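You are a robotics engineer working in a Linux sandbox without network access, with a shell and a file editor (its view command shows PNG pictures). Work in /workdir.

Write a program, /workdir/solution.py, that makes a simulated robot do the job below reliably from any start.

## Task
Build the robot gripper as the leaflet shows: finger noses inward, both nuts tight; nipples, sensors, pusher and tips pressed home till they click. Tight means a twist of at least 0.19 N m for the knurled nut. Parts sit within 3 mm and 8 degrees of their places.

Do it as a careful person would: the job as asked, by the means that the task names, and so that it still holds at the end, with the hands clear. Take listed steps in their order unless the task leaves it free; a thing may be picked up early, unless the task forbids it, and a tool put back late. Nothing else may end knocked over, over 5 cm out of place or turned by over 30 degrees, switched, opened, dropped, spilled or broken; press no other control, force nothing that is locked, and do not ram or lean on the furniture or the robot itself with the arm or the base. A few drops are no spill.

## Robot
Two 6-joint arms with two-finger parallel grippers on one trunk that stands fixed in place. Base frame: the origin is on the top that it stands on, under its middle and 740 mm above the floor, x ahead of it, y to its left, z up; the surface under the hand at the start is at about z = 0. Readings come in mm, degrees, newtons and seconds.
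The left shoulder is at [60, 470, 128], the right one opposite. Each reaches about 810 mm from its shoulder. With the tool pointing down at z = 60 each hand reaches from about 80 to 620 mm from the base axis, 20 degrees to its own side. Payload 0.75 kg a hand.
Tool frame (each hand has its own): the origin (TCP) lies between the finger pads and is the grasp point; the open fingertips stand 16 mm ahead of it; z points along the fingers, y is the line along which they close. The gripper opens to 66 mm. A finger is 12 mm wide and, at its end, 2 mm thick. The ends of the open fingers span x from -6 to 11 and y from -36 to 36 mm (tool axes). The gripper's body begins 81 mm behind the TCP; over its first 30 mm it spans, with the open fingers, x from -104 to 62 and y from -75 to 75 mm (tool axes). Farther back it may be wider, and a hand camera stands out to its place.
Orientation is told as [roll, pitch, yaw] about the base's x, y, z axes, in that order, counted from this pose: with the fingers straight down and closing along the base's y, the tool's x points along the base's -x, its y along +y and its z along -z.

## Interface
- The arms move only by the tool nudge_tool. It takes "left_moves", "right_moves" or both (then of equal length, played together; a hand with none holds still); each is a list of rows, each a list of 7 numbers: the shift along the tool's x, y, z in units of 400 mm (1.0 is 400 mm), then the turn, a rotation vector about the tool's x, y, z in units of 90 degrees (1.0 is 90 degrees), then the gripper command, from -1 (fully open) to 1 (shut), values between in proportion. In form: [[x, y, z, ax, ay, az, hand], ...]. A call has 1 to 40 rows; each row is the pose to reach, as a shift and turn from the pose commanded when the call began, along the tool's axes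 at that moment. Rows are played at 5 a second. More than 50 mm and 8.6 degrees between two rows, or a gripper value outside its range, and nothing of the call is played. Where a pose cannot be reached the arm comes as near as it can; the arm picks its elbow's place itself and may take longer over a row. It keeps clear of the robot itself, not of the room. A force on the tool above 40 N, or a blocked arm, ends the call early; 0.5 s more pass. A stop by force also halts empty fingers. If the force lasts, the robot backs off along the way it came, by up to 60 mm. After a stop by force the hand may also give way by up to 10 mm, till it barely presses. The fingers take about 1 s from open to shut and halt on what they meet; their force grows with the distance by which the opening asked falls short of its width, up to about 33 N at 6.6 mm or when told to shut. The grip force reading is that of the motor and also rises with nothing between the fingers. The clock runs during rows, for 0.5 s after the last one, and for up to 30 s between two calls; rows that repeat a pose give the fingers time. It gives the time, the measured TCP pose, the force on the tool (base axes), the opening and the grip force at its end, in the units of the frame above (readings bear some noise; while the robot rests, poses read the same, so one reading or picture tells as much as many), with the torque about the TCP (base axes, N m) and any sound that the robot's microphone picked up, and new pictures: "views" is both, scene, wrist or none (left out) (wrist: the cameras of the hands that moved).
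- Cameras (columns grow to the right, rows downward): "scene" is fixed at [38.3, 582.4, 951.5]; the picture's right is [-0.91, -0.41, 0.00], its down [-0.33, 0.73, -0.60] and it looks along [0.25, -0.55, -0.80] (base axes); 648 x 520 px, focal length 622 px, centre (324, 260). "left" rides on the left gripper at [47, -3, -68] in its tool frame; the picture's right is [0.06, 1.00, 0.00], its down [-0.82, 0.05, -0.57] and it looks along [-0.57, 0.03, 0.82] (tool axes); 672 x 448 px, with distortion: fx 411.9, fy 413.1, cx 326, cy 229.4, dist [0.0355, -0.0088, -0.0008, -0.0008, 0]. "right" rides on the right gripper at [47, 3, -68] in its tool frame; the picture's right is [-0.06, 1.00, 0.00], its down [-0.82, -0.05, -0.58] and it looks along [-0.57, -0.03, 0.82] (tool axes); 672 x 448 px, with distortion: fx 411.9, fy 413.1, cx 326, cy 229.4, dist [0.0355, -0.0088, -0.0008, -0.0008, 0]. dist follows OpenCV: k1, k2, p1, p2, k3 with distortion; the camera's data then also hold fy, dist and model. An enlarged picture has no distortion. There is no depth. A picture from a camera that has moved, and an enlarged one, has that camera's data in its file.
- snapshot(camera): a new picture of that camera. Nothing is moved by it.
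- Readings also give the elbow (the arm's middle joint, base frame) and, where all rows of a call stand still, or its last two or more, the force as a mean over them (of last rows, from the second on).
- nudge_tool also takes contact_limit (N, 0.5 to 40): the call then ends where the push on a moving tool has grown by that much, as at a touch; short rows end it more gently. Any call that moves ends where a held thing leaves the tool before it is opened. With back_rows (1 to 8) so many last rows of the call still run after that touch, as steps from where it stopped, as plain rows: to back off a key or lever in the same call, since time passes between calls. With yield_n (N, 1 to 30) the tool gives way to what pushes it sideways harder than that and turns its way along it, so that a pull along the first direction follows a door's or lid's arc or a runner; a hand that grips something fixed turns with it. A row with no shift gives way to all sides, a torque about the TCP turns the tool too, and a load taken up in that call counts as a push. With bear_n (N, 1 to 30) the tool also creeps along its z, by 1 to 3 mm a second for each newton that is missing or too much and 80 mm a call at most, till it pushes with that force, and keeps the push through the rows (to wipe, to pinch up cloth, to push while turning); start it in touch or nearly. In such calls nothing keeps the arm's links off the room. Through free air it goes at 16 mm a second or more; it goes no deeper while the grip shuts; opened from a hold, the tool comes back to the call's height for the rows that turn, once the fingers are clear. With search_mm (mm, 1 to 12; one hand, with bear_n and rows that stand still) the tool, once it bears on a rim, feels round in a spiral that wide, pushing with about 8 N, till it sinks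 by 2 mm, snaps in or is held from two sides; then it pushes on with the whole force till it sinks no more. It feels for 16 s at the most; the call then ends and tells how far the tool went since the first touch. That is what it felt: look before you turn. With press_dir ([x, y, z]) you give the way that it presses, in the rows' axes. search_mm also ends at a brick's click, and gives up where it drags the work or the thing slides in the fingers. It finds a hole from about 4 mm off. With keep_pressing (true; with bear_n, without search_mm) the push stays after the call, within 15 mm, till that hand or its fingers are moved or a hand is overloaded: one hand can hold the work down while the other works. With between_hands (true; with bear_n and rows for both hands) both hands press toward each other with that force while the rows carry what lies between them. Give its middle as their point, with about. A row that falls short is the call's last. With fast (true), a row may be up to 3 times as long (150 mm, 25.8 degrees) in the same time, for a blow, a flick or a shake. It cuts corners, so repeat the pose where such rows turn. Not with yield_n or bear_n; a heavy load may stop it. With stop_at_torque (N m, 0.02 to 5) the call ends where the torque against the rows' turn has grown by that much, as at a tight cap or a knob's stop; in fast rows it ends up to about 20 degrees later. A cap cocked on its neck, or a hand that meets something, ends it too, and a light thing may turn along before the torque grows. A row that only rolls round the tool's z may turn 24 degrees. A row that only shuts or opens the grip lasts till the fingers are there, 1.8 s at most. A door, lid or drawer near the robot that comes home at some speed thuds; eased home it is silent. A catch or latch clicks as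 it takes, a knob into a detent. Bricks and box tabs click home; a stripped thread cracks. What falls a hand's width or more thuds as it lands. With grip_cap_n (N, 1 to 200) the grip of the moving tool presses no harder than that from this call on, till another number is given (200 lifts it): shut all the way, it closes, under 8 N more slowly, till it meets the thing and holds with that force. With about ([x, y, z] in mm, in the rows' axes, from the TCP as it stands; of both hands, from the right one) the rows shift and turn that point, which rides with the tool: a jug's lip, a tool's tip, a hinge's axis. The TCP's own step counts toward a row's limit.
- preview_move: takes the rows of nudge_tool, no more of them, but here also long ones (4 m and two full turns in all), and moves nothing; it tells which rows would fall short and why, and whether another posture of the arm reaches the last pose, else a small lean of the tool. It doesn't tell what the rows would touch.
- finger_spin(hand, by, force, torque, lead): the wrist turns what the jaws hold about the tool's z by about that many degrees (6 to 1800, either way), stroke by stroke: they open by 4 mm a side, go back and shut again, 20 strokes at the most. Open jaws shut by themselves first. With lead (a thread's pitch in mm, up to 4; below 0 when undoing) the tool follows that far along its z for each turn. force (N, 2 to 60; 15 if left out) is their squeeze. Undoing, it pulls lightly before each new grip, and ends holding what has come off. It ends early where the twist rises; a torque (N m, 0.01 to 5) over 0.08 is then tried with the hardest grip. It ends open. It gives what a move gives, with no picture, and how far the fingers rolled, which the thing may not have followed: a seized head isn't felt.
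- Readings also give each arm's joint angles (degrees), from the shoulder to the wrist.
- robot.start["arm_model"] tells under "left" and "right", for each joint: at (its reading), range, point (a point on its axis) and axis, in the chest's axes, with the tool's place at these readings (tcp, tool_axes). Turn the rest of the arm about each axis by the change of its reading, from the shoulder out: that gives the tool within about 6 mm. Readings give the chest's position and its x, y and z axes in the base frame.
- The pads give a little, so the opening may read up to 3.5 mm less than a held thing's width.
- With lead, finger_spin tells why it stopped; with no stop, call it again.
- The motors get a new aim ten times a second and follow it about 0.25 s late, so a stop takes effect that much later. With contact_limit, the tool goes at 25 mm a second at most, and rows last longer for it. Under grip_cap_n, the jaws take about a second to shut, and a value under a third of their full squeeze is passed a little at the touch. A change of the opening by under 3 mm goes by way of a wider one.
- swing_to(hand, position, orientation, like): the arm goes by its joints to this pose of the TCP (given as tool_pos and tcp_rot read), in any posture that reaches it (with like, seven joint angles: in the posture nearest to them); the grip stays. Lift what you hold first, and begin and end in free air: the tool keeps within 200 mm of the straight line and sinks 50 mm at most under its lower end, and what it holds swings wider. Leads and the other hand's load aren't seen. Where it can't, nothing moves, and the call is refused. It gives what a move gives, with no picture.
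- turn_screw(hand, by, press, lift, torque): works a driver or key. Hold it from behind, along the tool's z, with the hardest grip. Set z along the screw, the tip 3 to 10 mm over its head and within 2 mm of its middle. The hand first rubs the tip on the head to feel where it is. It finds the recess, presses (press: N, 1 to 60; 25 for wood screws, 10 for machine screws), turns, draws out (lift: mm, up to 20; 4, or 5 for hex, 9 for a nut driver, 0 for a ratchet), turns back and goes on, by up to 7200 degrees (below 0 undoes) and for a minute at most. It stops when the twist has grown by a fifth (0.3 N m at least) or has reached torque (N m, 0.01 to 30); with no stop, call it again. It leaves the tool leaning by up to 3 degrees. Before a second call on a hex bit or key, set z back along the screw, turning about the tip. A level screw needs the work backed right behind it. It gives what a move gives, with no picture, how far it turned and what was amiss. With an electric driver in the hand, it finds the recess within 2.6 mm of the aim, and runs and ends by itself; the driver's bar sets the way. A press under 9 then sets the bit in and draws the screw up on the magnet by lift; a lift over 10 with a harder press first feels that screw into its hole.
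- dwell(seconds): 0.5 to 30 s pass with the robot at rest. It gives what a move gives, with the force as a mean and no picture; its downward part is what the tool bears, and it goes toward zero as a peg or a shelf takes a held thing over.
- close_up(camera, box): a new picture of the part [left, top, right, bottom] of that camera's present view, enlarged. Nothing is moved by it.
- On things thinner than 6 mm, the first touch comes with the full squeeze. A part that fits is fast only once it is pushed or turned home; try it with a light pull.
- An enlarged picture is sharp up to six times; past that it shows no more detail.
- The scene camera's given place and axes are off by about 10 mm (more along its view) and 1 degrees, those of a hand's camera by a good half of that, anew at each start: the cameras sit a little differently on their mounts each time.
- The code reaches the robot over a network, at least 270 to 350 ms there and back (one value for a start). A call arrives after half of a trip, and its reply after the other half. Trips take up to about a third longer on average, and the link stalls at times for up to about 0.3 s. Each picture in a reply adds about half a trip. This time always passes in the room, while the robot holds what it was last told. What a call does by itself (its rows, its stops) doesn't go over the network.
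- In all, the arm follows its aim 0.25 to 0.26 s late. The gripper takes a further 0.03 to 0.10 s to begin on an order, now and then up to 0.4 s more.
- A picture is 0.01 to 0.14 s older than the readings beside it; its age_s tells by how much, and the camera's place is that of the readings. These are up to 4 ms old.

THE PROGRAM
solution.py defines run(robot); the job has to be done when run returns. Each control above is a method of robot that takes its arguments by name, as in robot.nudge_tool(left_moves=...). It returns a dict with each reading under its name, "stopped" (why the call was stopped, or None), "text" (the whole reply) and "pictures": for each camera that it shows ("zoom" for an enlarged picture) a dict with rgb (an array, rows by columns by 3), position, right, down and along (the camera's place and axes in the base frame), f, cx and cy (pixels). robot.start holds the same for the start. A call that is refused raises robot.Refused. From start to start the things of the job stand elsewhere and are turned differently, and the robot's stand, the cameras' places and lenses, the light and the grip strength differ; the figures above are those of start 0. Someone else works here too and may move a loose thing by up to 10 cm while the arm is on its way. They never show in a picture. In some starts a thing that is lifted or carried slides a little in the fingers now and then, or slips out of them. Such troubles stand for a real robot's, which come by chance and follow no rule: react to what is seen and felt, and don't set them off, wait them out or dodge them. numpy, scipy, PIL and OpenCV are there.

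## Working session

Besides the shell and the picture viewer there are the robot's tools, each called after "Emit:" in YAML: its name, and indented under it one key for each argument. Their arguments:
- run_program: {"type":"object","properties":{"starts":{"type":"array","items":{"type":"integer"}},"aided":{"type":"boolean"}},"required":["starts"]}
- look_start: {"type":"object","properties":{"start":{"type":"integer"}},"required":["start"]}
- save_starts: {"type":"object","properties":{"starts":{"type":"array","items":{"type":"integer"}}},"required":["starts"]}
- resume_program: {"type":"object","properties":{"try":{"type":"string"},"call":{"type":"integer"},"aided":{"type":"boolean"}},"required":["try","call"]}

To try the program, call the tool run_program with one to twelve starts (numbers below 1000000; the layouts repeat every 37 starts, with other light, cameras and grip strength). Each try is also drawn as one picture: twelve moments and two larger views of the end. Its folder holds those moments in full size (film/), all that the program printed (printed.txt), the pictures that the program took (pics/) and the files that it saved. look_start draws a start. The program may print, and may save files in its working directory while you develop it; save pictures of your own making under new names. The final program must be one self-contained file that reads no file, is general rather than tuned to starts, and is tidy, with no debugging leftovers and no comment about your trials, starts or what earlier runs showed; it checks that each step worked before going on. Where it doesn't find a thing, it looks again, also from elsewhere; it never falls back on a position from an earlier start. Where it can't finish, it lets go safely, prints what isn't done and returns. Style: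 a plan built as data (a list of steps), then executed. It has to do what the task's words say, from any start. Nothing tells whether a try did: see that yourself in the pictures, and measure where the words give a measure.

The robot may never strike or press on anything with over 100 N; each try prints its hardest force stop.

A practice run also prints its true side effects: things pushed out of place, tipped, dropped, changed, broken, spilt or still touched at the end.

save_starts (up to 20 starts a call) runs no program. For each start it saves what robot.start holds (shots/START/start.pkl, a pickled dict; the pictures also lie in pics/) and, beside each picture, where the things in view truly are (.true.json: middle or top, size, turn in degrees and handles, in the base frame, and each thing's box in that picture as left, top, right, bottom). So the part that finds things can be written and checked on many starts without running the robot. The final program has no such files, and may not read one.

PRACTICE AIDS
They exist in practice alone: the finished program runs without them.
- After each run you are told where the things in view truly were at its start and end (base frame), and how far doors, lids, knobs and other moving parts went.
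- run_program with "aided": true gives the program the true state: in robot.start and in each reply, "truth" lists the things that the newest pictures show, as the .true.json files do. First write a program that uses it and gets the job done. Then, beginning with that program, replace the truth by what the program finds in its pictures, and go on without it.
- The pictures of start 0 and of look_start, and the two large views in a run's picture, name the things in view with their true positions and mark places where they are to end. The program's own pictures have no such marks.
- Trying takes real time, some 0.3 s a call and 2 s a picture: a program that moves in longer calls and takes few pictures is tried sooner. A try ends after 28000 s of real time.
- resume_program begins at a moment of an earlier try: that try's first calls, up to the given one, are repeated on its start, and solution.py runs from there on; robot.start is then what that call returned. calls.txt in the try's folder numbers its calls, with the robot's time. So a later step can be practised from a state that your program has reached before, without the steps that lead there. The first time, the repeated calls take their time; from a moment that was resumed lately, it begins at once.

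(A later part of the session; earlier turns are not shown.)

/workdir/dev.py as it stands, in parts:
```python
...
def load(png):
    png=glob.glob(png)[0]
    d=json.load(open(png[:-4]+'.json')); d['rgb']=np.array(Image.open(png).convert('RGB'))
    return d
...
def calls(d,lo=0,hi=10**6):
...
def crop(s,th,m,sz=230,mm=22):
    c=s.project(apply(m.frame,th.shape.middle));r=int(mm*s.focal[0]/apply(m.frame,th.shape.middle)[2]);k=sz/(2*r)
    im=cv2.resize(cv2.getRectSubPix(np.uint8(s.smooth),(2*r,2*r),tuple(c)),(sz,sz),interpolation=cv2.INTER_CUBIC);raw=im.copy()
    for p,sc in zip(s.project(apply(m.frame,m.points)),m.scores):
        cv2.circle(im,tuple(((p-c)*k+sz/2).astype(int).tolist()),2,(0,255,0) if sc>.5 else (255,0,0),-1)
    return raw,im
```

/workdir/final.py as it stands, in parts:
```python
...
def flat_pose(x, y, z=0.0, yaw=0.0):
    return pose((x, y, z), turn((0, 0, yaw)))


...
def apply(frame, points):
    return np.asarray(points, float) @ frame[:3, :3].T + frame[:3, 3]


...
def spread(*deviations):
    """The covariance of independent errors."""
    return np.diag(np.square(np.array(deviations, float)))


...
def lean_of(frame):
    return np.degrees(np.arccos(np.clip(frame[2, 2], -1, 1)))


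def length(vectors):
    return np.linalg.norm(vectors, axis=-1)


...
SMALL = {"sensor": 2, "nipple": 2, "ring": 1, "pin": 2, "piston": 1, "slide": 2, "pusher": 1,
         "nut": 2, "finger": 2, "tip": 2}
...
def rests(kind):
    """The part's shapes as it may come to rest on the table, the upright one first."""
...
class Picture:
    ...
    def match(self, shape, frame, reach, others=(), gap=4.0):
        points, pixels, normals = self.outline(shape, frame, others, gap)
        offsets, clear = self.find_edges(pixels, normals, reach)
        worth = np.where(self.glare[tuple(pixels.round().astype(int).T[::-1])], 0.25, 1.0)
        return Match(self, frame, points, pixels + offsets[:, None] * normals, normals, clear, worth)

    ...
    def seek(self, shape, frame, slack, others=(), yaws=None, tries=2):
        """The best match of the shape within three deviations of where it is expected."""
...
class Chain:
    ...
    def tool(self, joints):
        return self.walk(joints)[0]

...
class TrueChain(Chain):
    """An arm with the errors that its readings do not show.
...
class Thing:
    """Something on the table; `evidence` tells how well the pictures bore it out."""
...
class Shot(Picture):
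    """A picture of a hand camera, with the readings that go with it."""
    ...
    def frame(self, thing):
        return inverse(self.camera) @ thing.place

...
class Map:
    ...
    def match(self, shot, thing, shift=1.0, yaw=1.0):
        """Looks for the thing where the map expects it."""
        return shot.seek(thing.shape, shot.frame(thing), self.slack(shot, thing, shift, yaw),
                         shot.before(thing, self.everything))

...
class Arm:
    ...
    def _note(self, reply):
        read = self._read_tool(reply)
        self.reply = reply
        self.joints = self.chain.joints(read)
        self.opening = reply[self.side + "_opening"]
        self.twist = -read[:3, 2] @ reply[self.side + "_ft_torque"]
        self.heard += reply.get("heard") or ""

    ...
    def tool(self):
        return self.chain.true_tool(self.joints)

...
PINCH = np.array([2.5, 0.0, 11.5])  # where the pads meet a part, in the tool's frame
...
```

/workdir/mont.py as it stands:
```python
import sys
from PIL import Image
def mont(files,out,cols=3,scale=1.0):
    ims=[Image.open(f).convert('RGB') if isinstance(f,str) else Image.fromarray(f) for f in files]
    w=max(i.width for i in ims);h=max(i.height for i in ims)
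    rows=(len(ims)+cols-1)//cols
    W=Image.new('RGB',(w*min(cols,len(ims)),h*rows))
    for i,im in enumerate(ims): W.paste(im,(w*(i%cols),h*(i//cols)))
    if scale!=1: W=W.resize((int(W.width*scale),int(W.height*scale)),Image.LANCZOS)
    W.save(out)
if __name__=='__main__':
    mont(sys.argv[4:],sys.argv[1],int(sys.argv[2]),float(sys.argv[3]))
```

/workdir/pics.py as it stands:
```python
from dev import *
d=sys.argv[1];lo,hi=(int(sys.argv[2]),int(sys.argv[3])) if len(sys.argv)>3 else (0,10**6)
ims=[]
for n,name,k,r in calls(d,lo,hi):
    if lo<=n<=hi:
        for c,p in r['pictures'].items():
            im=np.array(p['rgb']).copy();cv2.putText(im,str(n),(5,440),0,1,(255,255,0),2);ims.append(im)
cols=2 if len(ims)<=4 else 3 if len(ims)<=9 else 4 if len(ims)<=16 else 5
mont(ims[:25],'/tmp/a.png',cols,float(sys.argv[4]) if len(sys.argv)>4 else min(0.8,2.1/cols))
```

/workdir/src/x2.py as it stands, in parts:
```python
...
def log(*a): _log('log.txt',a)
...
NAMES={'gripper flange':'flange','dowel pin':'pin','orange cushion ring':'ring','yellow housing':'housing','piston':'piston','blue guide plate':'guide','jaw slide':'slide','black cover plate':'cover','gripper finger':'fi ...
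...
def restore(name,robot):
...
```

View /tmp/a.png

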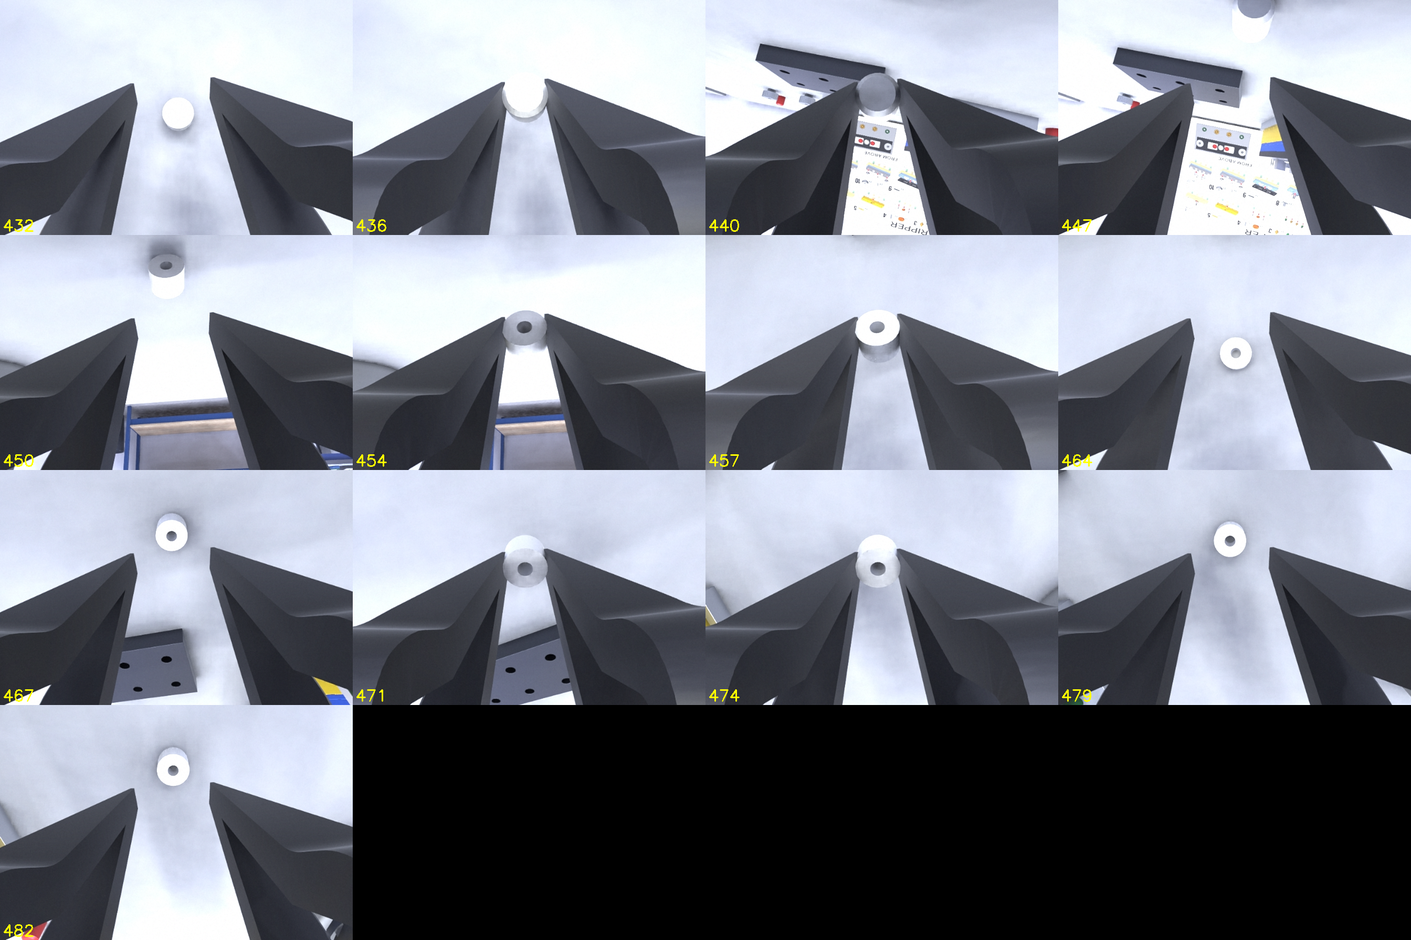

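```bash
cd /workdir && sed -n 95,276p src/a_geom.py; ls runs | grep -c . ; du -sh runs; df -h /workdir | tail -1
```

```text
def unit(vectors):
    return vectors / np.maximum(length(vectors), 1e-9)[..., None]


def turn_onto(first, second):
    """The smallest rotation that takes one direction to another."""
    axis = np.cross(first, second)
    if length(axis) < 1e-9:
        axis = np.cross(first, (1.0, 0.0, 0.01))
    return turn(unit(axis) * np.degrees(np.arccos(np.clip(np.dot(first, second), -1, 1))))


# ---------------------------------------------------------------- shapes

def polygon(radius, corners, x=0.0, y=0.0):
    angles = np.arange(corners) * 2 * np.pi / corners
    return np.c_[x + radius * np.cos(angles), y + radius * np.sin(angles)]


def rectangle(size_x, size_y, x=0.0, y=0.0):
    return np.array([(1, 1), (-1, 1), (-1, -1), (1, -1)]) * (size_x / 2, size_y / 2) + (x, y)


def at_height(outline, z):
    return np.c_[outline, np.full(len(outline), float(z))]


def moved_edges(frame, rows):
    """Rows of a point and a direction each, told in the outer axes."""
    return np.c_[apply(frame, rows[:, :3]), rows[:, 3:] @ frame[:3, :3].T]


class Shape:
    """Convex solids, and the edges of them that a camera can see."""

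    FACES = 14

    def __init__(self):
        self.members = [(self, pose())]
        self.solids, self.lines, self.circles, self.cones = [], [], [], []
        self.planes = np.zeros((0, self.FACES, 4))
        self.corners = np.zeros((0, 3))
        self._creases = {}

    @property
    def rest(self):
        """The pose of the part itself, which may lie tipped, in this shape."""
        return self.members[0][1]

    @property
    def is_round(self):
        return all(not shape.lines and abs(frame[2, 2]) > 0.99 for shape, frame in self.members)

    def solid(self, corners, planes=None):
        if planes is None:
            planes = np.unique(ConvexHull(corners).equations.round(4), axis=0)
        self.planes = np.r_[self.planes, np.resize(planes, (1, self.FACES, 4))]
        self.solids.append(corners)
        self.corners = np.r_[self.corners, corners]
        self.middle = (self.corners.min(0) + self.corners.max(0)) / 2
        self.radius = length(self.corners - self.middle).max()
        return self

    def loop(self, outline, z):
        corners = at_height(outline, z)
        self.lines += zip(corners, np.roll(corners, 1, 0))
        return self

    def prism(self, outline, low, high, top=None):
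        top = outline if top is None else top
        self.lines += zip(at_height(outline, low), at_height(top, high))
        if top is outline:
            self.loop(outline, low)
        return self.loop(top, high).solid(np.r_[at_height(outline, low), at_height(top, high)])

    def lathe(self, profile, x=0.0, y=0.0):
        """A turned body, from its (radius, height) pairs."""
        self.circles += [(x, y, z, r) for r, z in profile]
        for (r0, z0), (r1, z1) in zip(profile, profile[1:]):
            if z1 > z0:
                self.cones.append((x, y, r0, z0, r1, z1))
                self.solid(np.r_[at_height(polygon(r0, 12, x, y), z0),
                                 at_height(polygon(r1, 12, x, y), z1)])
        return self

    def holes(self, radius, z, places):
        self.circles += [(x, y, z, radius) for x, y in places]
        return self

    def distances(self, points):
        """About how far each point (own frame) is from the shape; below zero inside it."""
        return (self.planes[..., :3] @ points.T + self.planes[..., 3:]).max(1).min(0)

    def hides(self, points, eye, grow=-0.12):
        """Which of the points this shape hides from the eye (both in its own frame)."""
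        hidden = np.zeros(len(points), bool)
        rays = unit(points - eye)
        near = length(np.cross(rays, self.middle - eye)) < self.radius + abs(grow) + 1
        if near.any():
            normals = self.planes[..., :3].reshape(-1, 3).astype(np.float32)
            offsets = (self.planes[..., 3].ravel() - grow).astype(np.float32)
            shape = (-1,) + self.planes.shape[:2]
            start = (points[near].astype(np.float32) @ normals.T + offsets).reshape(shape)
            slope = (normals @ eye.astype(np.float32) + offsets).reshape(shape) - start
            crossing = -start / np.where(abs(slope) < 1e-6, np.float32(1e-6), slope)
            inward = slope <= -1e-6
            enter = np.where(inward, crossing, 0).max(2).clip(0)
            leave = np.where(inward, 1, crossing).min(2).clip(None, 1)
            hidden[near] = (enter < leave).any(1)
        return hidden

    @staticmethod
    def _along(lines, spacing):
        rows = [np.zeros((0, 6))]
        for start, end in lines:
            count = int(round(length(end - start) / spacing))
            if count:
                share = (np.arange(count)[:, None] + 0.5) / count
                rows.append(np.c_[start + share * (end - start),
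                                  np.tile(unit(end - start), (count, 1))])
        return np.concatenate(rows)

    def _own_creases(self, spacing):
        rows = [self._along(self.lines, spacing)]
        for x, y, z, radius in self.circles:
            apart = np.array(self.circles) - (x, y, z, radius)
            blurred = (abs(apart).max(1) < spacing) & (apart[:, 3] > 0)
            if not blurred.any():
                ring = polygon(1, max(6, int(2 * np.pi * radius / spacing)))
                rows.append(np.c_[at_height(ring * radius + (x, y), z),
                                  at_height(ring[:, ::-1] * (-1, 1), 0)])
        return np.concatenate(rows)

    def _own_outlines(self, eye, spacing):
        outlines = []
        for x, y, r0, z0, r1, z1 in self.cones:
            reach = np.hypot(eye[0] - x, eye[1] - y)
            radius = r0 + (r1 - r0) * (eye[2] - z0) / (z1 - z0)
            if abs(radius) < reach:
                for side in (-1, 1):
                    angle = np.arctan2(eye[1] - y, eye[0] - x) + side * np.arccos(radius / reach)
                    c, s = np.cos(angle), np.sin(angle)
                    outlines.append((np.array([x + r0 * c, y + r0 * s, z0]),
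                                     np.array([x + r1 * c, y + r1 * s, z1])))
        return self._along(outlines, spacing)

    def creases(self, spacing):
        if spacing not in self._creases:
            self._creases[spacing] = np.concatenate(
                [moved_edges(frame, shape._own_creases(spacing)) for shape, frame in self.members])
        return self._creases[spacing]

    def edges(self, eye, spacing):
        """Points on the edges and on the outlines for this eye, and their directions."""
        spacing = 2 ** (round(2 * np.log2(spacing)) / 2)
        rows = np.concatenate([self.creases(spacing)] + [
            moved_edges(frame, shape._own_outlines(apply(inverse(frame), eye), spacing))
            for shape, frame in self.members])
        return rows[:, :3], rows[:, 3:]

    @cached_property
    def centre_of_mass(self):
        axes = np.linspace(self.corners.min(0), self.corners.max(0), 41)[1::2]
        grid = np.array(list(itertools.product(*axes.T)))
        return grid[self.distances(grid) < 0].mean(0)


def group(members):
    """Several shapes, each at its frame, taken as one."""
    whole = Shape()
    whole.members = members
    for shape, frame in members:
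        for corners, planes in zip(shape.solids, shape.planes):
            whole.solid(apply(frame, corners), planes @ inverse(frame))
    return whole


def tipped(shape, down):
    """The shape on the table, with this direction of its own pointing down."""
    rotation = turn_onto(down, -UP)
    centre = rotation @ shape.centre_of_mass
    return group([(shape, pose((-centre[0], -centre[1], (shape.corners @ down).max()), rotation))])
147
14G	runs
/dev/vda        252G   16G   66G  20% /
```

```bash
cd /workdir && awk '/STEP 9 mount housing try 1 /,/STEP 9 mount housing try 3/' runs/064_start74/log.txt | cut -c1-190 | head -50; grep -n "" runs/064_start74/calls.txt | sed -n 212,243p | cut -c1-150; python3 pics.py 064_start74 214 250
```

```text
=== STEP 9 mount housing try 1 call 213 t 400.7
## 217 housing 0 [134. 273.] left direct cost 8.0 lean 10 joints [-72. -19. 152. 5. 37. -19.] [-61. 37. 70. -5. 63. 26.]
221 seen housing 0.81 0.78 302 [ 2.29 -0.24 1. -0.01 -0.07 0.03]
223 l at part miss [ 0.2 -0.1 0.1] [-0.1 0.3 0.2] F [0.5, -1.0, 3.7] open 59.9
224 l shut miss [-0.2 0.3 -0.3] [ 0. 0.4 -0.1] F [-0.1, -0.1, 5.9] open 45.6
225 held 0.81 404 [ 0.02 0.09 1.36 0.29 -0.45 -0.32]
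228 held 0.85 406 [-0.12 -0.08 -0.21 -0.49 0.31 0.19]
228 stack 0.53 0.46 304 [-0.44 0.1 -0. 0.02 -0.03 0.63]
230 held 0.82 406 [-0.13 -0.04 0.08 -0.01 0.05 -0.04]
230 stack 0.65 0.53 132 [ 0.36 0.19 -0.06 0.02 -0.03 -0.44]
231 held 0.85 404 [-0.07 0.02 0.12 0.12 -0.03 -0.04]
231 stack 0.55 0.44 132 [-0.57 -0.41 -0.1 0.02 -0.02 1.36]
232 l level 7 miss [-0.1 0.8 -3.6] [ 0.7 -0.5 0. ] F [1.2, -2.6, -2.4] open 45.6
233 l level 3 miss [-0.6 0.9 -1.8] [ 0.7 -0.5 0. ] F [2.4, -3.4, -1.7] open 45.6
234 l level -4 miss [-0.5 -0.3 2.9] [ 0.3 -0.7 0.1] F [2.7, -3.5, 2.8] open 45.9
235 l rubbed miss [-1.5 -1.7 -2.8] [ 0.3 -1.1 -0.4] F [3.7, -5.0, 1.7] open 45.9
236 l down miss [-1.3 -3.2 52. ] [-0.9 -0.4 -0.4] F [-0.9, 0.5, 2.2] open 45.9
237 l down miss [-1.4 -3.5 50.7] [-1.1 -0.2 -0.3] F [0.7, -3.3, 8.8] open 45.6
238 l rubbed miss [-1.7 -3.5 50.6] [-1.1 -0. 0. ] F [-2.9, 0.7, 2.0] open 45.9
NOT SEATED [-1.72 -3.46 50.59]
240 TRUTH odd flange [297. -9. 37.] yaw -82.0 tilt 0
240 TRUTH odd pin [312. 36. 18.] yaw 80.0 tilt 0
240 TRUTH odd pin [324. -47. 18.] yaw 65.0 tilt 0
240 TRUTH odd ring [318. -6. 19.] yaw -107.0 tilt 0
240 TRUTH odd nipple [268. -34. 21.] yaw -142.0 tilt 0
240 TRUTH odd nipple [262. 7. 21.] yaw 98.0 tilt 0
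240 TRUTH odd sensor [256. 49. 22.] yaw -122.0 tilt 0
240 TRUTH odd sensor [274. -76. 22.] yaw -17.0 tilt 0
!! 240 the part slipped out of the fingers [317.66 -19.03 168.05] 453.9
=== STEP 9 mount housing try 2 call 240 t 453.9
244 TRUTH odd housing [314. -7. 77.] yaw -78.0 tilt 7
forget flange [289. -17.] [0.32 0.42 0.32 0.34]
forget slide [386. -43.] [0.37 0.36 0.75]
252 looked round ['housing', 'slide'] [('flange', array([294., -10.]), 0)]
254 TRUTH odd slide [388. -42. 18.] yaw 88.0 tilt 0
261 looked round ['housing'] [('flange', array([294., -10.]), 0)]
270 looked round ['housing'] [('flange', array([294., -10.]), 0)]
278 looked round ['housing'] [('flange', array([294., -10.]), 0)]
287 looked round ['housing'] [('flange', array([294., -10.]), 0)]
296 looked round ['housing'] [('flange', array([294., -10.]), 0)]
306 looked round ['housing'] [('flange', array([294., -10.]), 0)]
!! 306 no housing is there to be taken [419.18 438.51 234.25] 602.8
=== STEP 9 mount housing try 3 call 306 t 602.8
212:212 398.8 s nudge_tool
213:213 400.7 s nudge_tool
214:214 402.5 s preview_move
215:215 402.9 s preview_move
216:216 403.2 s preview_move
217:217 403.5 s preview_move
218:218 405.7 s nudge_tool
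219:219 407.9 s swing_to
220:220 410.3 s swing_to
221:221 412.6 s nudge_tool
222:222 414.6 s nudge_tool
223:223 416.0 s nudge_tool
224:224 417.8 s nudge_tool
225:225 419.7 s nudge_tool
226:226 421.9 s nudge_tool
227:227 424.1 s swing_to
228:228 425.1 s nudge_tool
229:229 427.4 s swing_to
230:230 428.9 s nudge_tool
231:231 431.0 s nudge_tool
232:232 433.3 s nudge_tool
233:233 434.5 s nudge_tool
234:234 436.0 s nudge_tool
235:235 442.0 s nudge_tool
236:236 443.8 s nudge_tool
237:237 445.8 s nudge_tool
238:238 450.6 s nudge_tool
239:239 452.2 s nudge_tool
240:240 453.9 s nudge_tool
241:241 455.3 s nudge_tool
242:242 457.1 s nudge_tool
243:243 459.2 s swing_to
```

View /tmp/a.png

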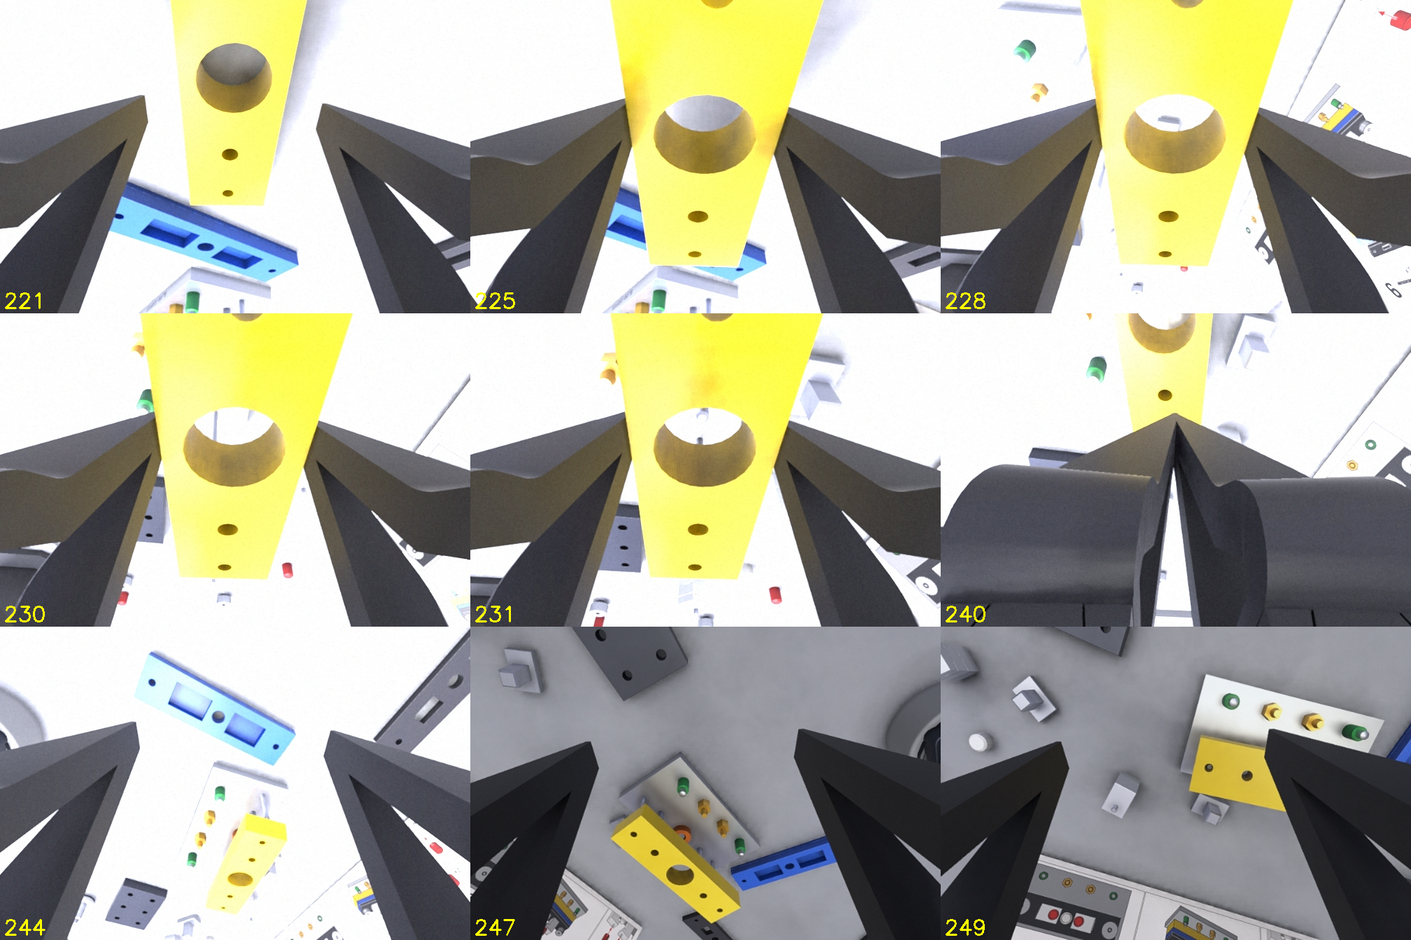

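```bash
cd /workdir && cat > q.py <<'E'
import glob,re,collections
ns=collections.Counter();tot=collections.Counter();rows=[];slips=[]
for f in sorted(glob.glob('runs/0[4-6]*/log.txt')):
    L=open(f).read().split('\n')
    if not L[0].startswith('SURVEY'): continue
    kind=None
    for i,l in enumerate(L):
        if l.startswith('=== STEP'): kind=l.split()[4]
        if l.startswith('SEATED'): tot[kind]+=1
        if l.startswith('NOT SEATED'):
            ns[kind]+=1
            if kind in('housing','guide','cover'): rows.append((f[5:-8],kind,l))
        if 'slipped' in l: slips.append((f[5:-8],kind,l[:90],L[i-1][:50]))
print({k:(ns[k],tot[k]) for k in tot})
for r in rows: print(*r)
for r in slips: print(*r)
E
python3 q.py; cat src/f_arm.py
```

```text
{'sensor': (2, 139), 'nipple': (3, 132), 'ring': (0, 63), 'pin': (5, 125), 'housing': (1, 58), 'piston': (0, 58), 'guide': (0, 58), 'slide': (2, 117), 'cover': (2, 58), 'pusher': (68, 56), 'nut': (12, 112), 'finger': (5, 110), 'tip': (17, 110)}
050_start24 cover NOT SEATED [ 0.66 -0.66 11.91]
050_start24 cover NOT SEATED [-1.95 -0.01 2.18]
064_start74 housing NOT SEATED [-1.72 -3.46 50.59]
045_start12 slide !! 327 the part slipped out of the fingers [ 135.26 -184.11 199.88] 674.7 326 held 0.83 213 [ 0.23 -1.28 -1.2 -0.93 -0.28 0.
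045_start13 finger !! 816 the part slipped out of the fingers [154.59 -26.13 197.17] 1549.2 815 held 0.75 264 [ 0.43 0.01 -0.51 -0.21 0.15 0.0
046_start1 nut !! 609 the part slipped out of the fingers [ 382.41 -268.75 64.4 ] 1223.6 608 r shut miss [-1. -0.2 -0.2] [ 0.1 -0.3 0.1] F 
050_start21 housing !! 262 the part slipped out of the fingers [152.88 212.39 69.54] 520.8 261 l shut miss [-1. -0.6 0.3] [ 0.2 -0.6 -0.2] F 
050_start21 slide !! 365 the part slipped out of the fingers [246.94 210.88 200.38] 734.2 364 held 0.82 258 [-0.39 0.15 0.55 0.3 -0.45 -0.05
053_start37 piston !! 258 the part slipped out of the fingers [ 157. -271.21 199.42] 459.8 257 held 0.79 267 [ 0.03 0.09 0.19 0.63 0.05 -0.01
056_start42 slide !! 391 the part slipped out of the fingers [ 311.33 -256.4 72.53] 665.7 390 r shut miss [-0.2 0.2 0.4] [0.3 0.4 0. ] F [0.
056_start42 cover !! 448 the part slipped out of the fingers [409.07 378.11 58.87] 789.4 447 l shut miss [ 0.1 -0. 0.1] [ 0.6 -0.1 -0.1] F 
056_start48 slide !! 579 the part slipped out of the fingers [ 256.36 -365.34 69.88] 886.6 578 r shut miss [-1.2 0.6 -0.8] [-0.1 0.4 0.3] F [
057_start56 cover !! 602 the part slipped out of the fingers [369.83 339.44 58.75] 787.6 601 l shut miss [-0.2 0.7 -1.1] [-0.2 0.1 -0.3] F 
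057_start59 housing !! 271 the part slipped out of the fingers [288.63 225.06 203.42] 459.8 271 HEARD thud
057_start62 slide !! 446 the part slipped out of the fingers [168.26 18.94 201.85] 858.4 445 held 0.8 258 [ 0.16 -0.07 -0.26 -0.16 0.19 -0.
064_start56 finger !! 878 the part slipped out of the fingers [125.05 166.59 86.19] 1350.0 877 l shut miss [ 0.5 1.7 -0.6] [0.1 0. 0.4] F [-0
064_start74 housing !! 240 the part slipped out of the fingers [317.66 -19.03 168.05] 453.9 240 TRUTH odd sensor [274. -76. 22.] yaw -17.0 til
064_start83 slide !! 310 the part slipped out of the fingers [ 248.79 -310.93 200.26] 600.3 309 held 0.75 228 [ 0.36 1.06 0.84 0.55 -0.39 0.26

# ---------------------------------------------------------------- moving an arm

TRAVEL_HEIGHT = 200.0
SAG = np.array([0.0, 0.15, 0.145, 1.0, 1.0, 1.0])  # degrees for one N m of the arm's own weight
GIVE = np.array([0.27, 0.25, 0.3, 0.55, 0.55, 0.55])  # degrees that a joint yields to one N m more
ROW_UNITS = np.array([400, 400, 400, 90, 90, 90])
WIDEST = 66.0


class Mishap(Exception):
    """Something did not go as planned; the step has to be taken up again."""


class Arm:
    """One arm, told in true poses; it allows for the sag, the give and the friction of its joints."""

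    def __init__(self, robot, side):
        self.robot, self.side = robot, side
        self.sign = 1 if side == "left" else -1
        mount = inverse(self._read_tool(robot.start)) @ camera_pose(robot.start["pictures"][side])
        self.chain = TrueChain((60, 470 * self.sign, 128), mount)
        self.glare = Picture(robot.start["pictures"][side]).glare.mean()
        self.asked, self.gripped, self.load = WIDEST, 0.0, 0.0
        self.part = self.held = None
        self.ways = np.zeros(6)
        self.heard = ""
        self._note(robot.start)
        self.aim = self.joints

    def _read_tool(self, reply):
        rotation = Rotation.from_euler("xyz", reply[self.side + "_tcp_rot"], degrees=True)
        return pose(reply[self.side + "_tool_pos"], rotation.as_matrix() @ TOOL_DOWN)

    def _note(self, reply):
        read = self._read_tool(reply)
        self.reply = reply
        self.joints = self.chain.joints(read)
        self.opening = reply[self.side + "_opening"]
        self.twist = -read[:3, 2] @ reply[self.side + "_ft_torque"]
        self.heard += reply.get("heard") or ""

    def _check(self, reply):
        self._note(reply)
        if self.reply["stopped"]:
            self.aim = self.joints
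        if self.opening < self.gripped - 3.5:
            self.part, self.gripped, self.load = None, 0.0, 0.0
            raise Mishap("the part slipped out of the fingers")
        if self.reply["stopped"]:
            raise Mishap(self.reply["stopped"])

    def _send(self, twists, **options):
        grip = float(np.clip(1 - 2 * self.asked / WIDEST, -1, 1))
        rows = [(twist / ROW_UNITS).tolist() + [grip] for twist in twists]
        try:
            self._check(self.robot.nudge_tool(**{self.side + "_moves": rows}, **options))
        except self.robot.Refused as refusal:
            raise Mishap(f"a move was refused ({refusal})") from None

    @property
    def tool(self):
        return self.chain.true_tool(self.joints)

    @property
    def body(self):
        """Where the held part is."""
        return self.tool @ self.held

    @property
    def clicked(self):
        """Whether a part was heard to click home, and not to come loose after that."""
        return self.heard.rfind("snap") > self.heard.rfind("pop")

    def polar(self, radius, bearing, yaw=0.0, lean=0.0, height=235.0):
        """A pose told from the shoulder, with angles counted toward the other arm."""
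        place = self.chain.shoulder + turn((0, 0, -self.sign * bearing)) @ (radius, 0, 0)
        return pose((*place[:2], height), tool_rotation(-self.sign * (bearing + yaw), lean))

    def margin(self, tool):
        """How many degrees the tightest joint has to spare at this pose."""
        joints = self.chain.readings_for(tool)
        return min((joints - JOINT_LOW).min(), (JOINT_HIGH - joints).min())

    def crowding(self, tool):
        """How deep the hand is in the zones round the trunk and its own mount where it may be held off."""
        hand = apply(tool, (0, 0, -50))[:2]
        return max(135 - length(hand), 195 - length(hand - self.chain.shoulder[:2]), 0)

    def is_held_off(self, tool):
        """Whether the robot would keep the hand from this pose to guard its own body."""
        if not self.crowding(tool):
            return False
        twist = twist_between(self.chain.tool(self.aim), self.chain.tool(self.chain.readings_for(tool)))
        reply = self.robot.preview_move(**{self.side + "_moves": [(twist / ROW_UNITS).tolist() + [0.0]]})
        return "no clear posture" in reply["text"]

    def raised(self, tool, height):
        """The pose so much higher; it slants off the arm's mount, and draws in and tilts as the reach asks."""
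        height, inward = max(height, 0), (self.chain.shoulder - tool[:3, 3]) * (1, 1, 0)
        tool = shifted(tool, UP * height - unit(inward) * np.clip(165 - length(inward), 0, 0.6 * height))
        while self.chain.readings_for(tool)[2] < JOINT_LOW[2] + 2:
            tool = shifted(tool, 2 * unit(inward))
        return self.chain.true_tool(self.chain.readings_for(tool).clip(JOINT_LOW - 3, JOINT_HIGH + 3))

    def lead(self, joints, push=0.0):
        """How far the aim has to be ahead of joints that go on their ways and push down so hard."""
        weight = self.chain.weight(joints)
        friction = np.array([0.3, 0.17 + 0.083 * abs(weight[1]), 0.45, 0.1, 0.06, 0.25])
        borne = (push - self.load) * self.chain.levers(joints)[:, 2]
        return friction * self.ways - SAG * weight - GIVE * borne

    def swing(self, tool):
        """Goes to the pose by the joints; row by row, if the robot finds no way itself."""
        joints = self.chain.readings_for(tool)
        self.ways = np.sign(joints - self.joints)
        aim = joints + self.lead(joints)
        goal = self.chain.tool(aim)
        angles = Rotation.from_matrix(goal[:3, :3] @ TOOL_DOWN).as_euler("xyz", degrees=True)
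        like = np.insert(aim * (-self.sign, 1, 1, -self.sign, 1, -self.sign), 2, 0)
        try:
            self._check(self.robot.swing_to(hand=self.side, position=goal[:3, 3].tolist(),
                                            orientation=angles.tolist(), like=like.tolist()))
            self.aim = aim + self.joints - joints
        except self.robot.Refused:
            log(N(), 'SWING REFUSED', self.joints, joints)
            way = np.linspace(self.joints, joints, int(abs(joints - self.joints).sum() / 4) + 2)
            for first in range(1, len(way), 25):
                self.play(way[first:first + 25])

    def play(self, path, push=0.0, free=1.0, **options):
        """Plays a row for each set of joint readings.

        Of what the joints miss in the end, the share `free` is laid to the arm and the rest to a touch.
        """
        start, last, twists = self.chain.tool(self.aim), self.joints, [np.zeros(6)]
        for index, joints in enumerate(path):
            moving = abs(joints - last) > 0.03
            self.ways = np.where(moving, np.sign(joints - last), self.ways)
            last = np.where(moving, joints, last)
            if push:
                self.ways[1:3] = 1
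            aim = joints + self.lead(joints, push * min((index + 1) / min(len(path), 4), 1))
            twist = twist_between(start, self.chain.tool(aim))
            step = twist - twists[-1]
            count = int(max(length(step[:3]) / 48, length(step[3:]) / 8)) + 1
            twists += list(np.linspace(twists[-1], twist, count + 1)[1:])
        self._send(twists[1:], **options)
        self.aim = aim + free * (self.joints - path[-1])

    def glide(self, tool, step=25.0, **options):
        """A straight move through free air."""
        start = self.tool
        twist = twist_between(start, tool)
        count = min(int(max(length(twist[:3]) / step, length(twist[3:]) / 6)) + 1, 30)
        path = [self.chain.readings_for(nudged(start, twist * (index + 1) / count))
                for index in range(count)]
        self.play(path + path[-1:], **options)

    def miss(self, tool, point):
        return apply(tool, point) - apply(self.tool, point)

    def steer(self, tool, point, rub=0.0, **options):
        """A short move of the tool's point, then a spiral of radius `rub` made by the wrist.

        The wrist also does the work of heavy joints that would have to turn back.
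        """
        wanted = np.r_[self.miss(tool, point), turn_vector(tool @ inverse(self.tool))]
        if length(wanted[:3]) > 30 or length(wanted[3:]) > 12:
            raise Mishap("the hand does not get there")
        true = self.chain.joints(self.tool)
        _, points, axes = self.chain.walk(true)
        slopes = np.c_[np.cross(axes, apply(self.tool, point) - points) * RAD, axes].T
        care = np.array([1, 1, 0.4, 1, 1, 1])
        onward = np.r_[self.ways[:3], 0, 0, 0]
        for bounds in (np.where(onward > 0, 0, -20), np.where(onward < 0, 0, 20)), (-20, 20):
            best = lsq_linear(slopes * care[:, None], wanted * care, bounds, method="bvls")
            if best.cost < 0.6:
                break
        goal = self.joints + best.x
        path = list(np.linspace(self.joints, goal, int(length(wanted[:3]) / 4) + 3)[1:])
        for row in np.arange(1, 6.5 * rub):
            circling = np.array([np.cos(0.9 * row), np.sin(0.9 * row), 0.35 * np.sin(0.55 * row)])
            wrist = np.linalg.solve(slopes[FLAT, 3:], circling * (1 + row / 6.5 * (1 - 1 / rub)))
            path.append(goal + np.r_[0, 0, 0, wrist])
        self.play(path + [goal] * bool(rub), **options)

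    def press(self, push, **options):
        """Pushes straight down on what the hand or its load touches."""
        self.ways = np.zeros(6)
        self.play([self.joints] * 6, push, free=0, **options)

    def relax(self, push):
        """Takes all but this push off the hand, so that it stays where it is when the fingers open."""
        self.ways, self.load = np.zeros(6), 0.0
        self.play([self.joints] * 2, push, free=0)

    def roll(self, by, rests=0, **options):
        """Turns the last joint alone."""
        count = int(abs(by) / 20) + 1
        angles = np.r_[np.arange(1, count + 1) * by / count, [by] * rests]
        self._send(np.outer(angles, (0, 0, 0, 0, 0, 1)), **options)
        self.ways[5] = np.sign(by)
        self.aim = self.aim + (0, 0, 0, 0, 0, by)

    def set_jaws(self, opening, **options):
        self.asked, self.gripped = opening, 0.0
        self._send([np.zeros(6)], **options)

    def look(self):
        if self.side not in self.reply["pictures"]:
            self._send([np.zeros(6)], views="wrist")
        return Shot(self.reply["pictures"][self.side], self.chain, self.joints, self.opening)
```

```bash
cd /workdir && cp -r src src_old6 && cat > q.py <<'E'
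from dev import *
import re
out=[]
for f in sorted(glob.glob('runs/0[4-6]*/log.txt')):
    L=open(f).read().split('\n');d=f[5:-8]
    if not L[0].startswith('SURVEY'): continue
    want={int(l.split()[0]):l.split()[2] for l in L if re.match(r'\d+ seen (pusher|tip|nut)',l)}
    print(d,sum('NOT SEATED' in l for l in re.findall(r'(?s)mount pusher try 1 .*?(?:STEP 16|$)',open(f).read())[0].split('\n')) if 'mount pusher' in open(f).read() else '-',end='; ')
    if not want: continue
    try: b=restore(sorted(glob.glob(f'runs/{d}/s*.pkl'))[0],None)
    except Exception as e: continue
    fh=open(f'runs/{d}/calls.pkl','rb')
    while True:
        try: n,name,k,r=pickle.load(fh)
        except Exception: break
        if n in want:
            for a in b.arms:
                if a.side in r['pictures']:
                    a._note(r)
                    T=[t for t in r.get('truth',[]) if NAMES.get(t['name'])==want[n]]
                    if T:
                        t=min(T,key=lambda t:length(np.array(t['centre'])-a.tool[:3,3]))
                        out.append((d,n,want[n],r['pictures'][a.side],(a.sign,a.chain.given_mount,a.chain.errors),a.joints,a.opening,t))
pickle.dump(out,open('/tmp/close.pkl','wb'))
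print(Counter((o[2],int(round(o[7]['tilt']/45))) for o in out))
E
python3 q.py; python3 -c "
from dev import *
for k in SMALL: print(k,[round(lean_of(s.rest)) for s in rests(k)])"
```

```text
045_start10 0; 045_start11 -; 045_start12 1; 045_start13 0; 045_start19 1; 045_start5 2; 045_start7 -; 045_start8 1; 046_start1 0; 046_start11 0; 046_start14 0; 046_start15 0; 046_start16 0; 046_start17 -; 046_start18 0; 046_start6 0; 046_start7 1; 050_start20 0; 050_start21 0; 050_start22 0; 050_start23 -; 050_start24 0; 050_start25 -; 050_start26 0; 050_start45 0; 050_start50 0; 050_start54 0; 052_start12 -; 052_start24 -; 052_start61 -; 053_start23 -; 053_start24 1; 053_start25 0; 053_start37 0; 053_start39 0; 053_start41 0; 053_start44 0; 053_start46 1; 053_start49 0; 053_start51 0; 056_start23 0; 056_start38 0; 056_start40 0; 056_start42 0; 056_start43 0; 056_start47 0; 056_start48 0; 056_start52 0; 056_start53 -; 056_start55 0; 057_start53 0; 057_start55 0; 057_start56 60; 057_start57 0; 057_start58 0; 057_start59 0; 057_start60 0; 057_start62 0; 057_start63 1; 057_start74 -; 064_start3723 0; 064_start56 1; 064_start74 -; 064_start75 0; 064_start77 0; 064_start79 0; 064_start81 0; 064_start83 0; 064_start85 0; 064_start87 0; Counter({('nut', 0): 81, ('pusher', 0): 13, ('tip', 0): 11, ('pusher', 2): 4, ('pusher', 4): 4})
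sensor [0, 90]
nipple [0, 90]
ring [0, 90]
pin [0, 90]
piston [0, 108]
slide [0, 90, 115, 101, 180]
pusher [0, 90, 180]
nut [0, 90, 180, 46]
finger [0, 162, 160, 162, 90, 90, 90, 74]
tip [0, 90, 180]
```

```bash
cd /workdir && cat > q.py <<'E'
from dev import *
import re
out=[]
for f in sorted(glob.glob('runs/0[4-6]*/log.txt')):
    L=open(f).read().split('\n');d=f[5:-8]
    if not L[0].startswith('SURVEY'): continue
    want={int(l.split()[0]):l.split()[2] for l in L if re.match(r'\d+ seen (pusher|tip)',l)}
    if not want: continue
    try: b=restore(sorted(glob.glob(f'runs/{d}/s*.pkl'))[0],None)
    except Exception as e: continue
    fh=open(f'runs/{d}/calls.pkl','rb')
    while True:
        try: n,name,k,r=pickle.load(fh)
        except Exception: break
        if n in want:
            for a in b.arms:
                if a.side in r['pictures']:
                    a._note(r)
                    out.append((d,n,want[n],r['pictures'][a.side],(a.sign,a.chain.given_mount,a.chain.errors),a.joints,a.opening,apply(a.tool,PINCH)))
pickle.dump(out,open('/tmp/close.pkl','wb'))
print(Counter(o[2] for o in out))
E
python3 q.py; cat > close.py <<'E'
from dev import *
D=pickle.load(open('/tmp/close.pkl','rb'))
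def each(kind,pred=lambda o:True):
    for o in D:
        d,n,k,p,(sign,mount,err),j,op,pt=o
        if k==kind and pred(o):
            ch=TrueChain((60,470*sign,128),mount);ch.errors=err
            yield d,n,Shot({**p,'rgb':cv2.imdecode(p['rgb'],1)},ch,j,op),Thing(k,flat_pose(*pt[:2]))
SL=spread(2.5, 2.5, 0.4, 0.15, 0.15, 5)
E
cat > q.py <<'E'
from close import *
ims=[];seen=set()
for d,n,s,t in each('pusher'):
    if d in seen: continue
    seen.add(d)
    m=s.seek(t.shape,s.frame(t),SL);raw,im=crop(s,t,m,130,16)
    cv2.putText(raw,d[:3]+d[9:]+' %.2f'%m.quality,(2,12),0,0.4,(255,0,255),1)
    ims+= [raw,im]
mont(ims[:84],'/tmp/a.png',12,1)
E
python3 q.py
```

```text
Counter({'tip': 191, 'pusher': 184})
```

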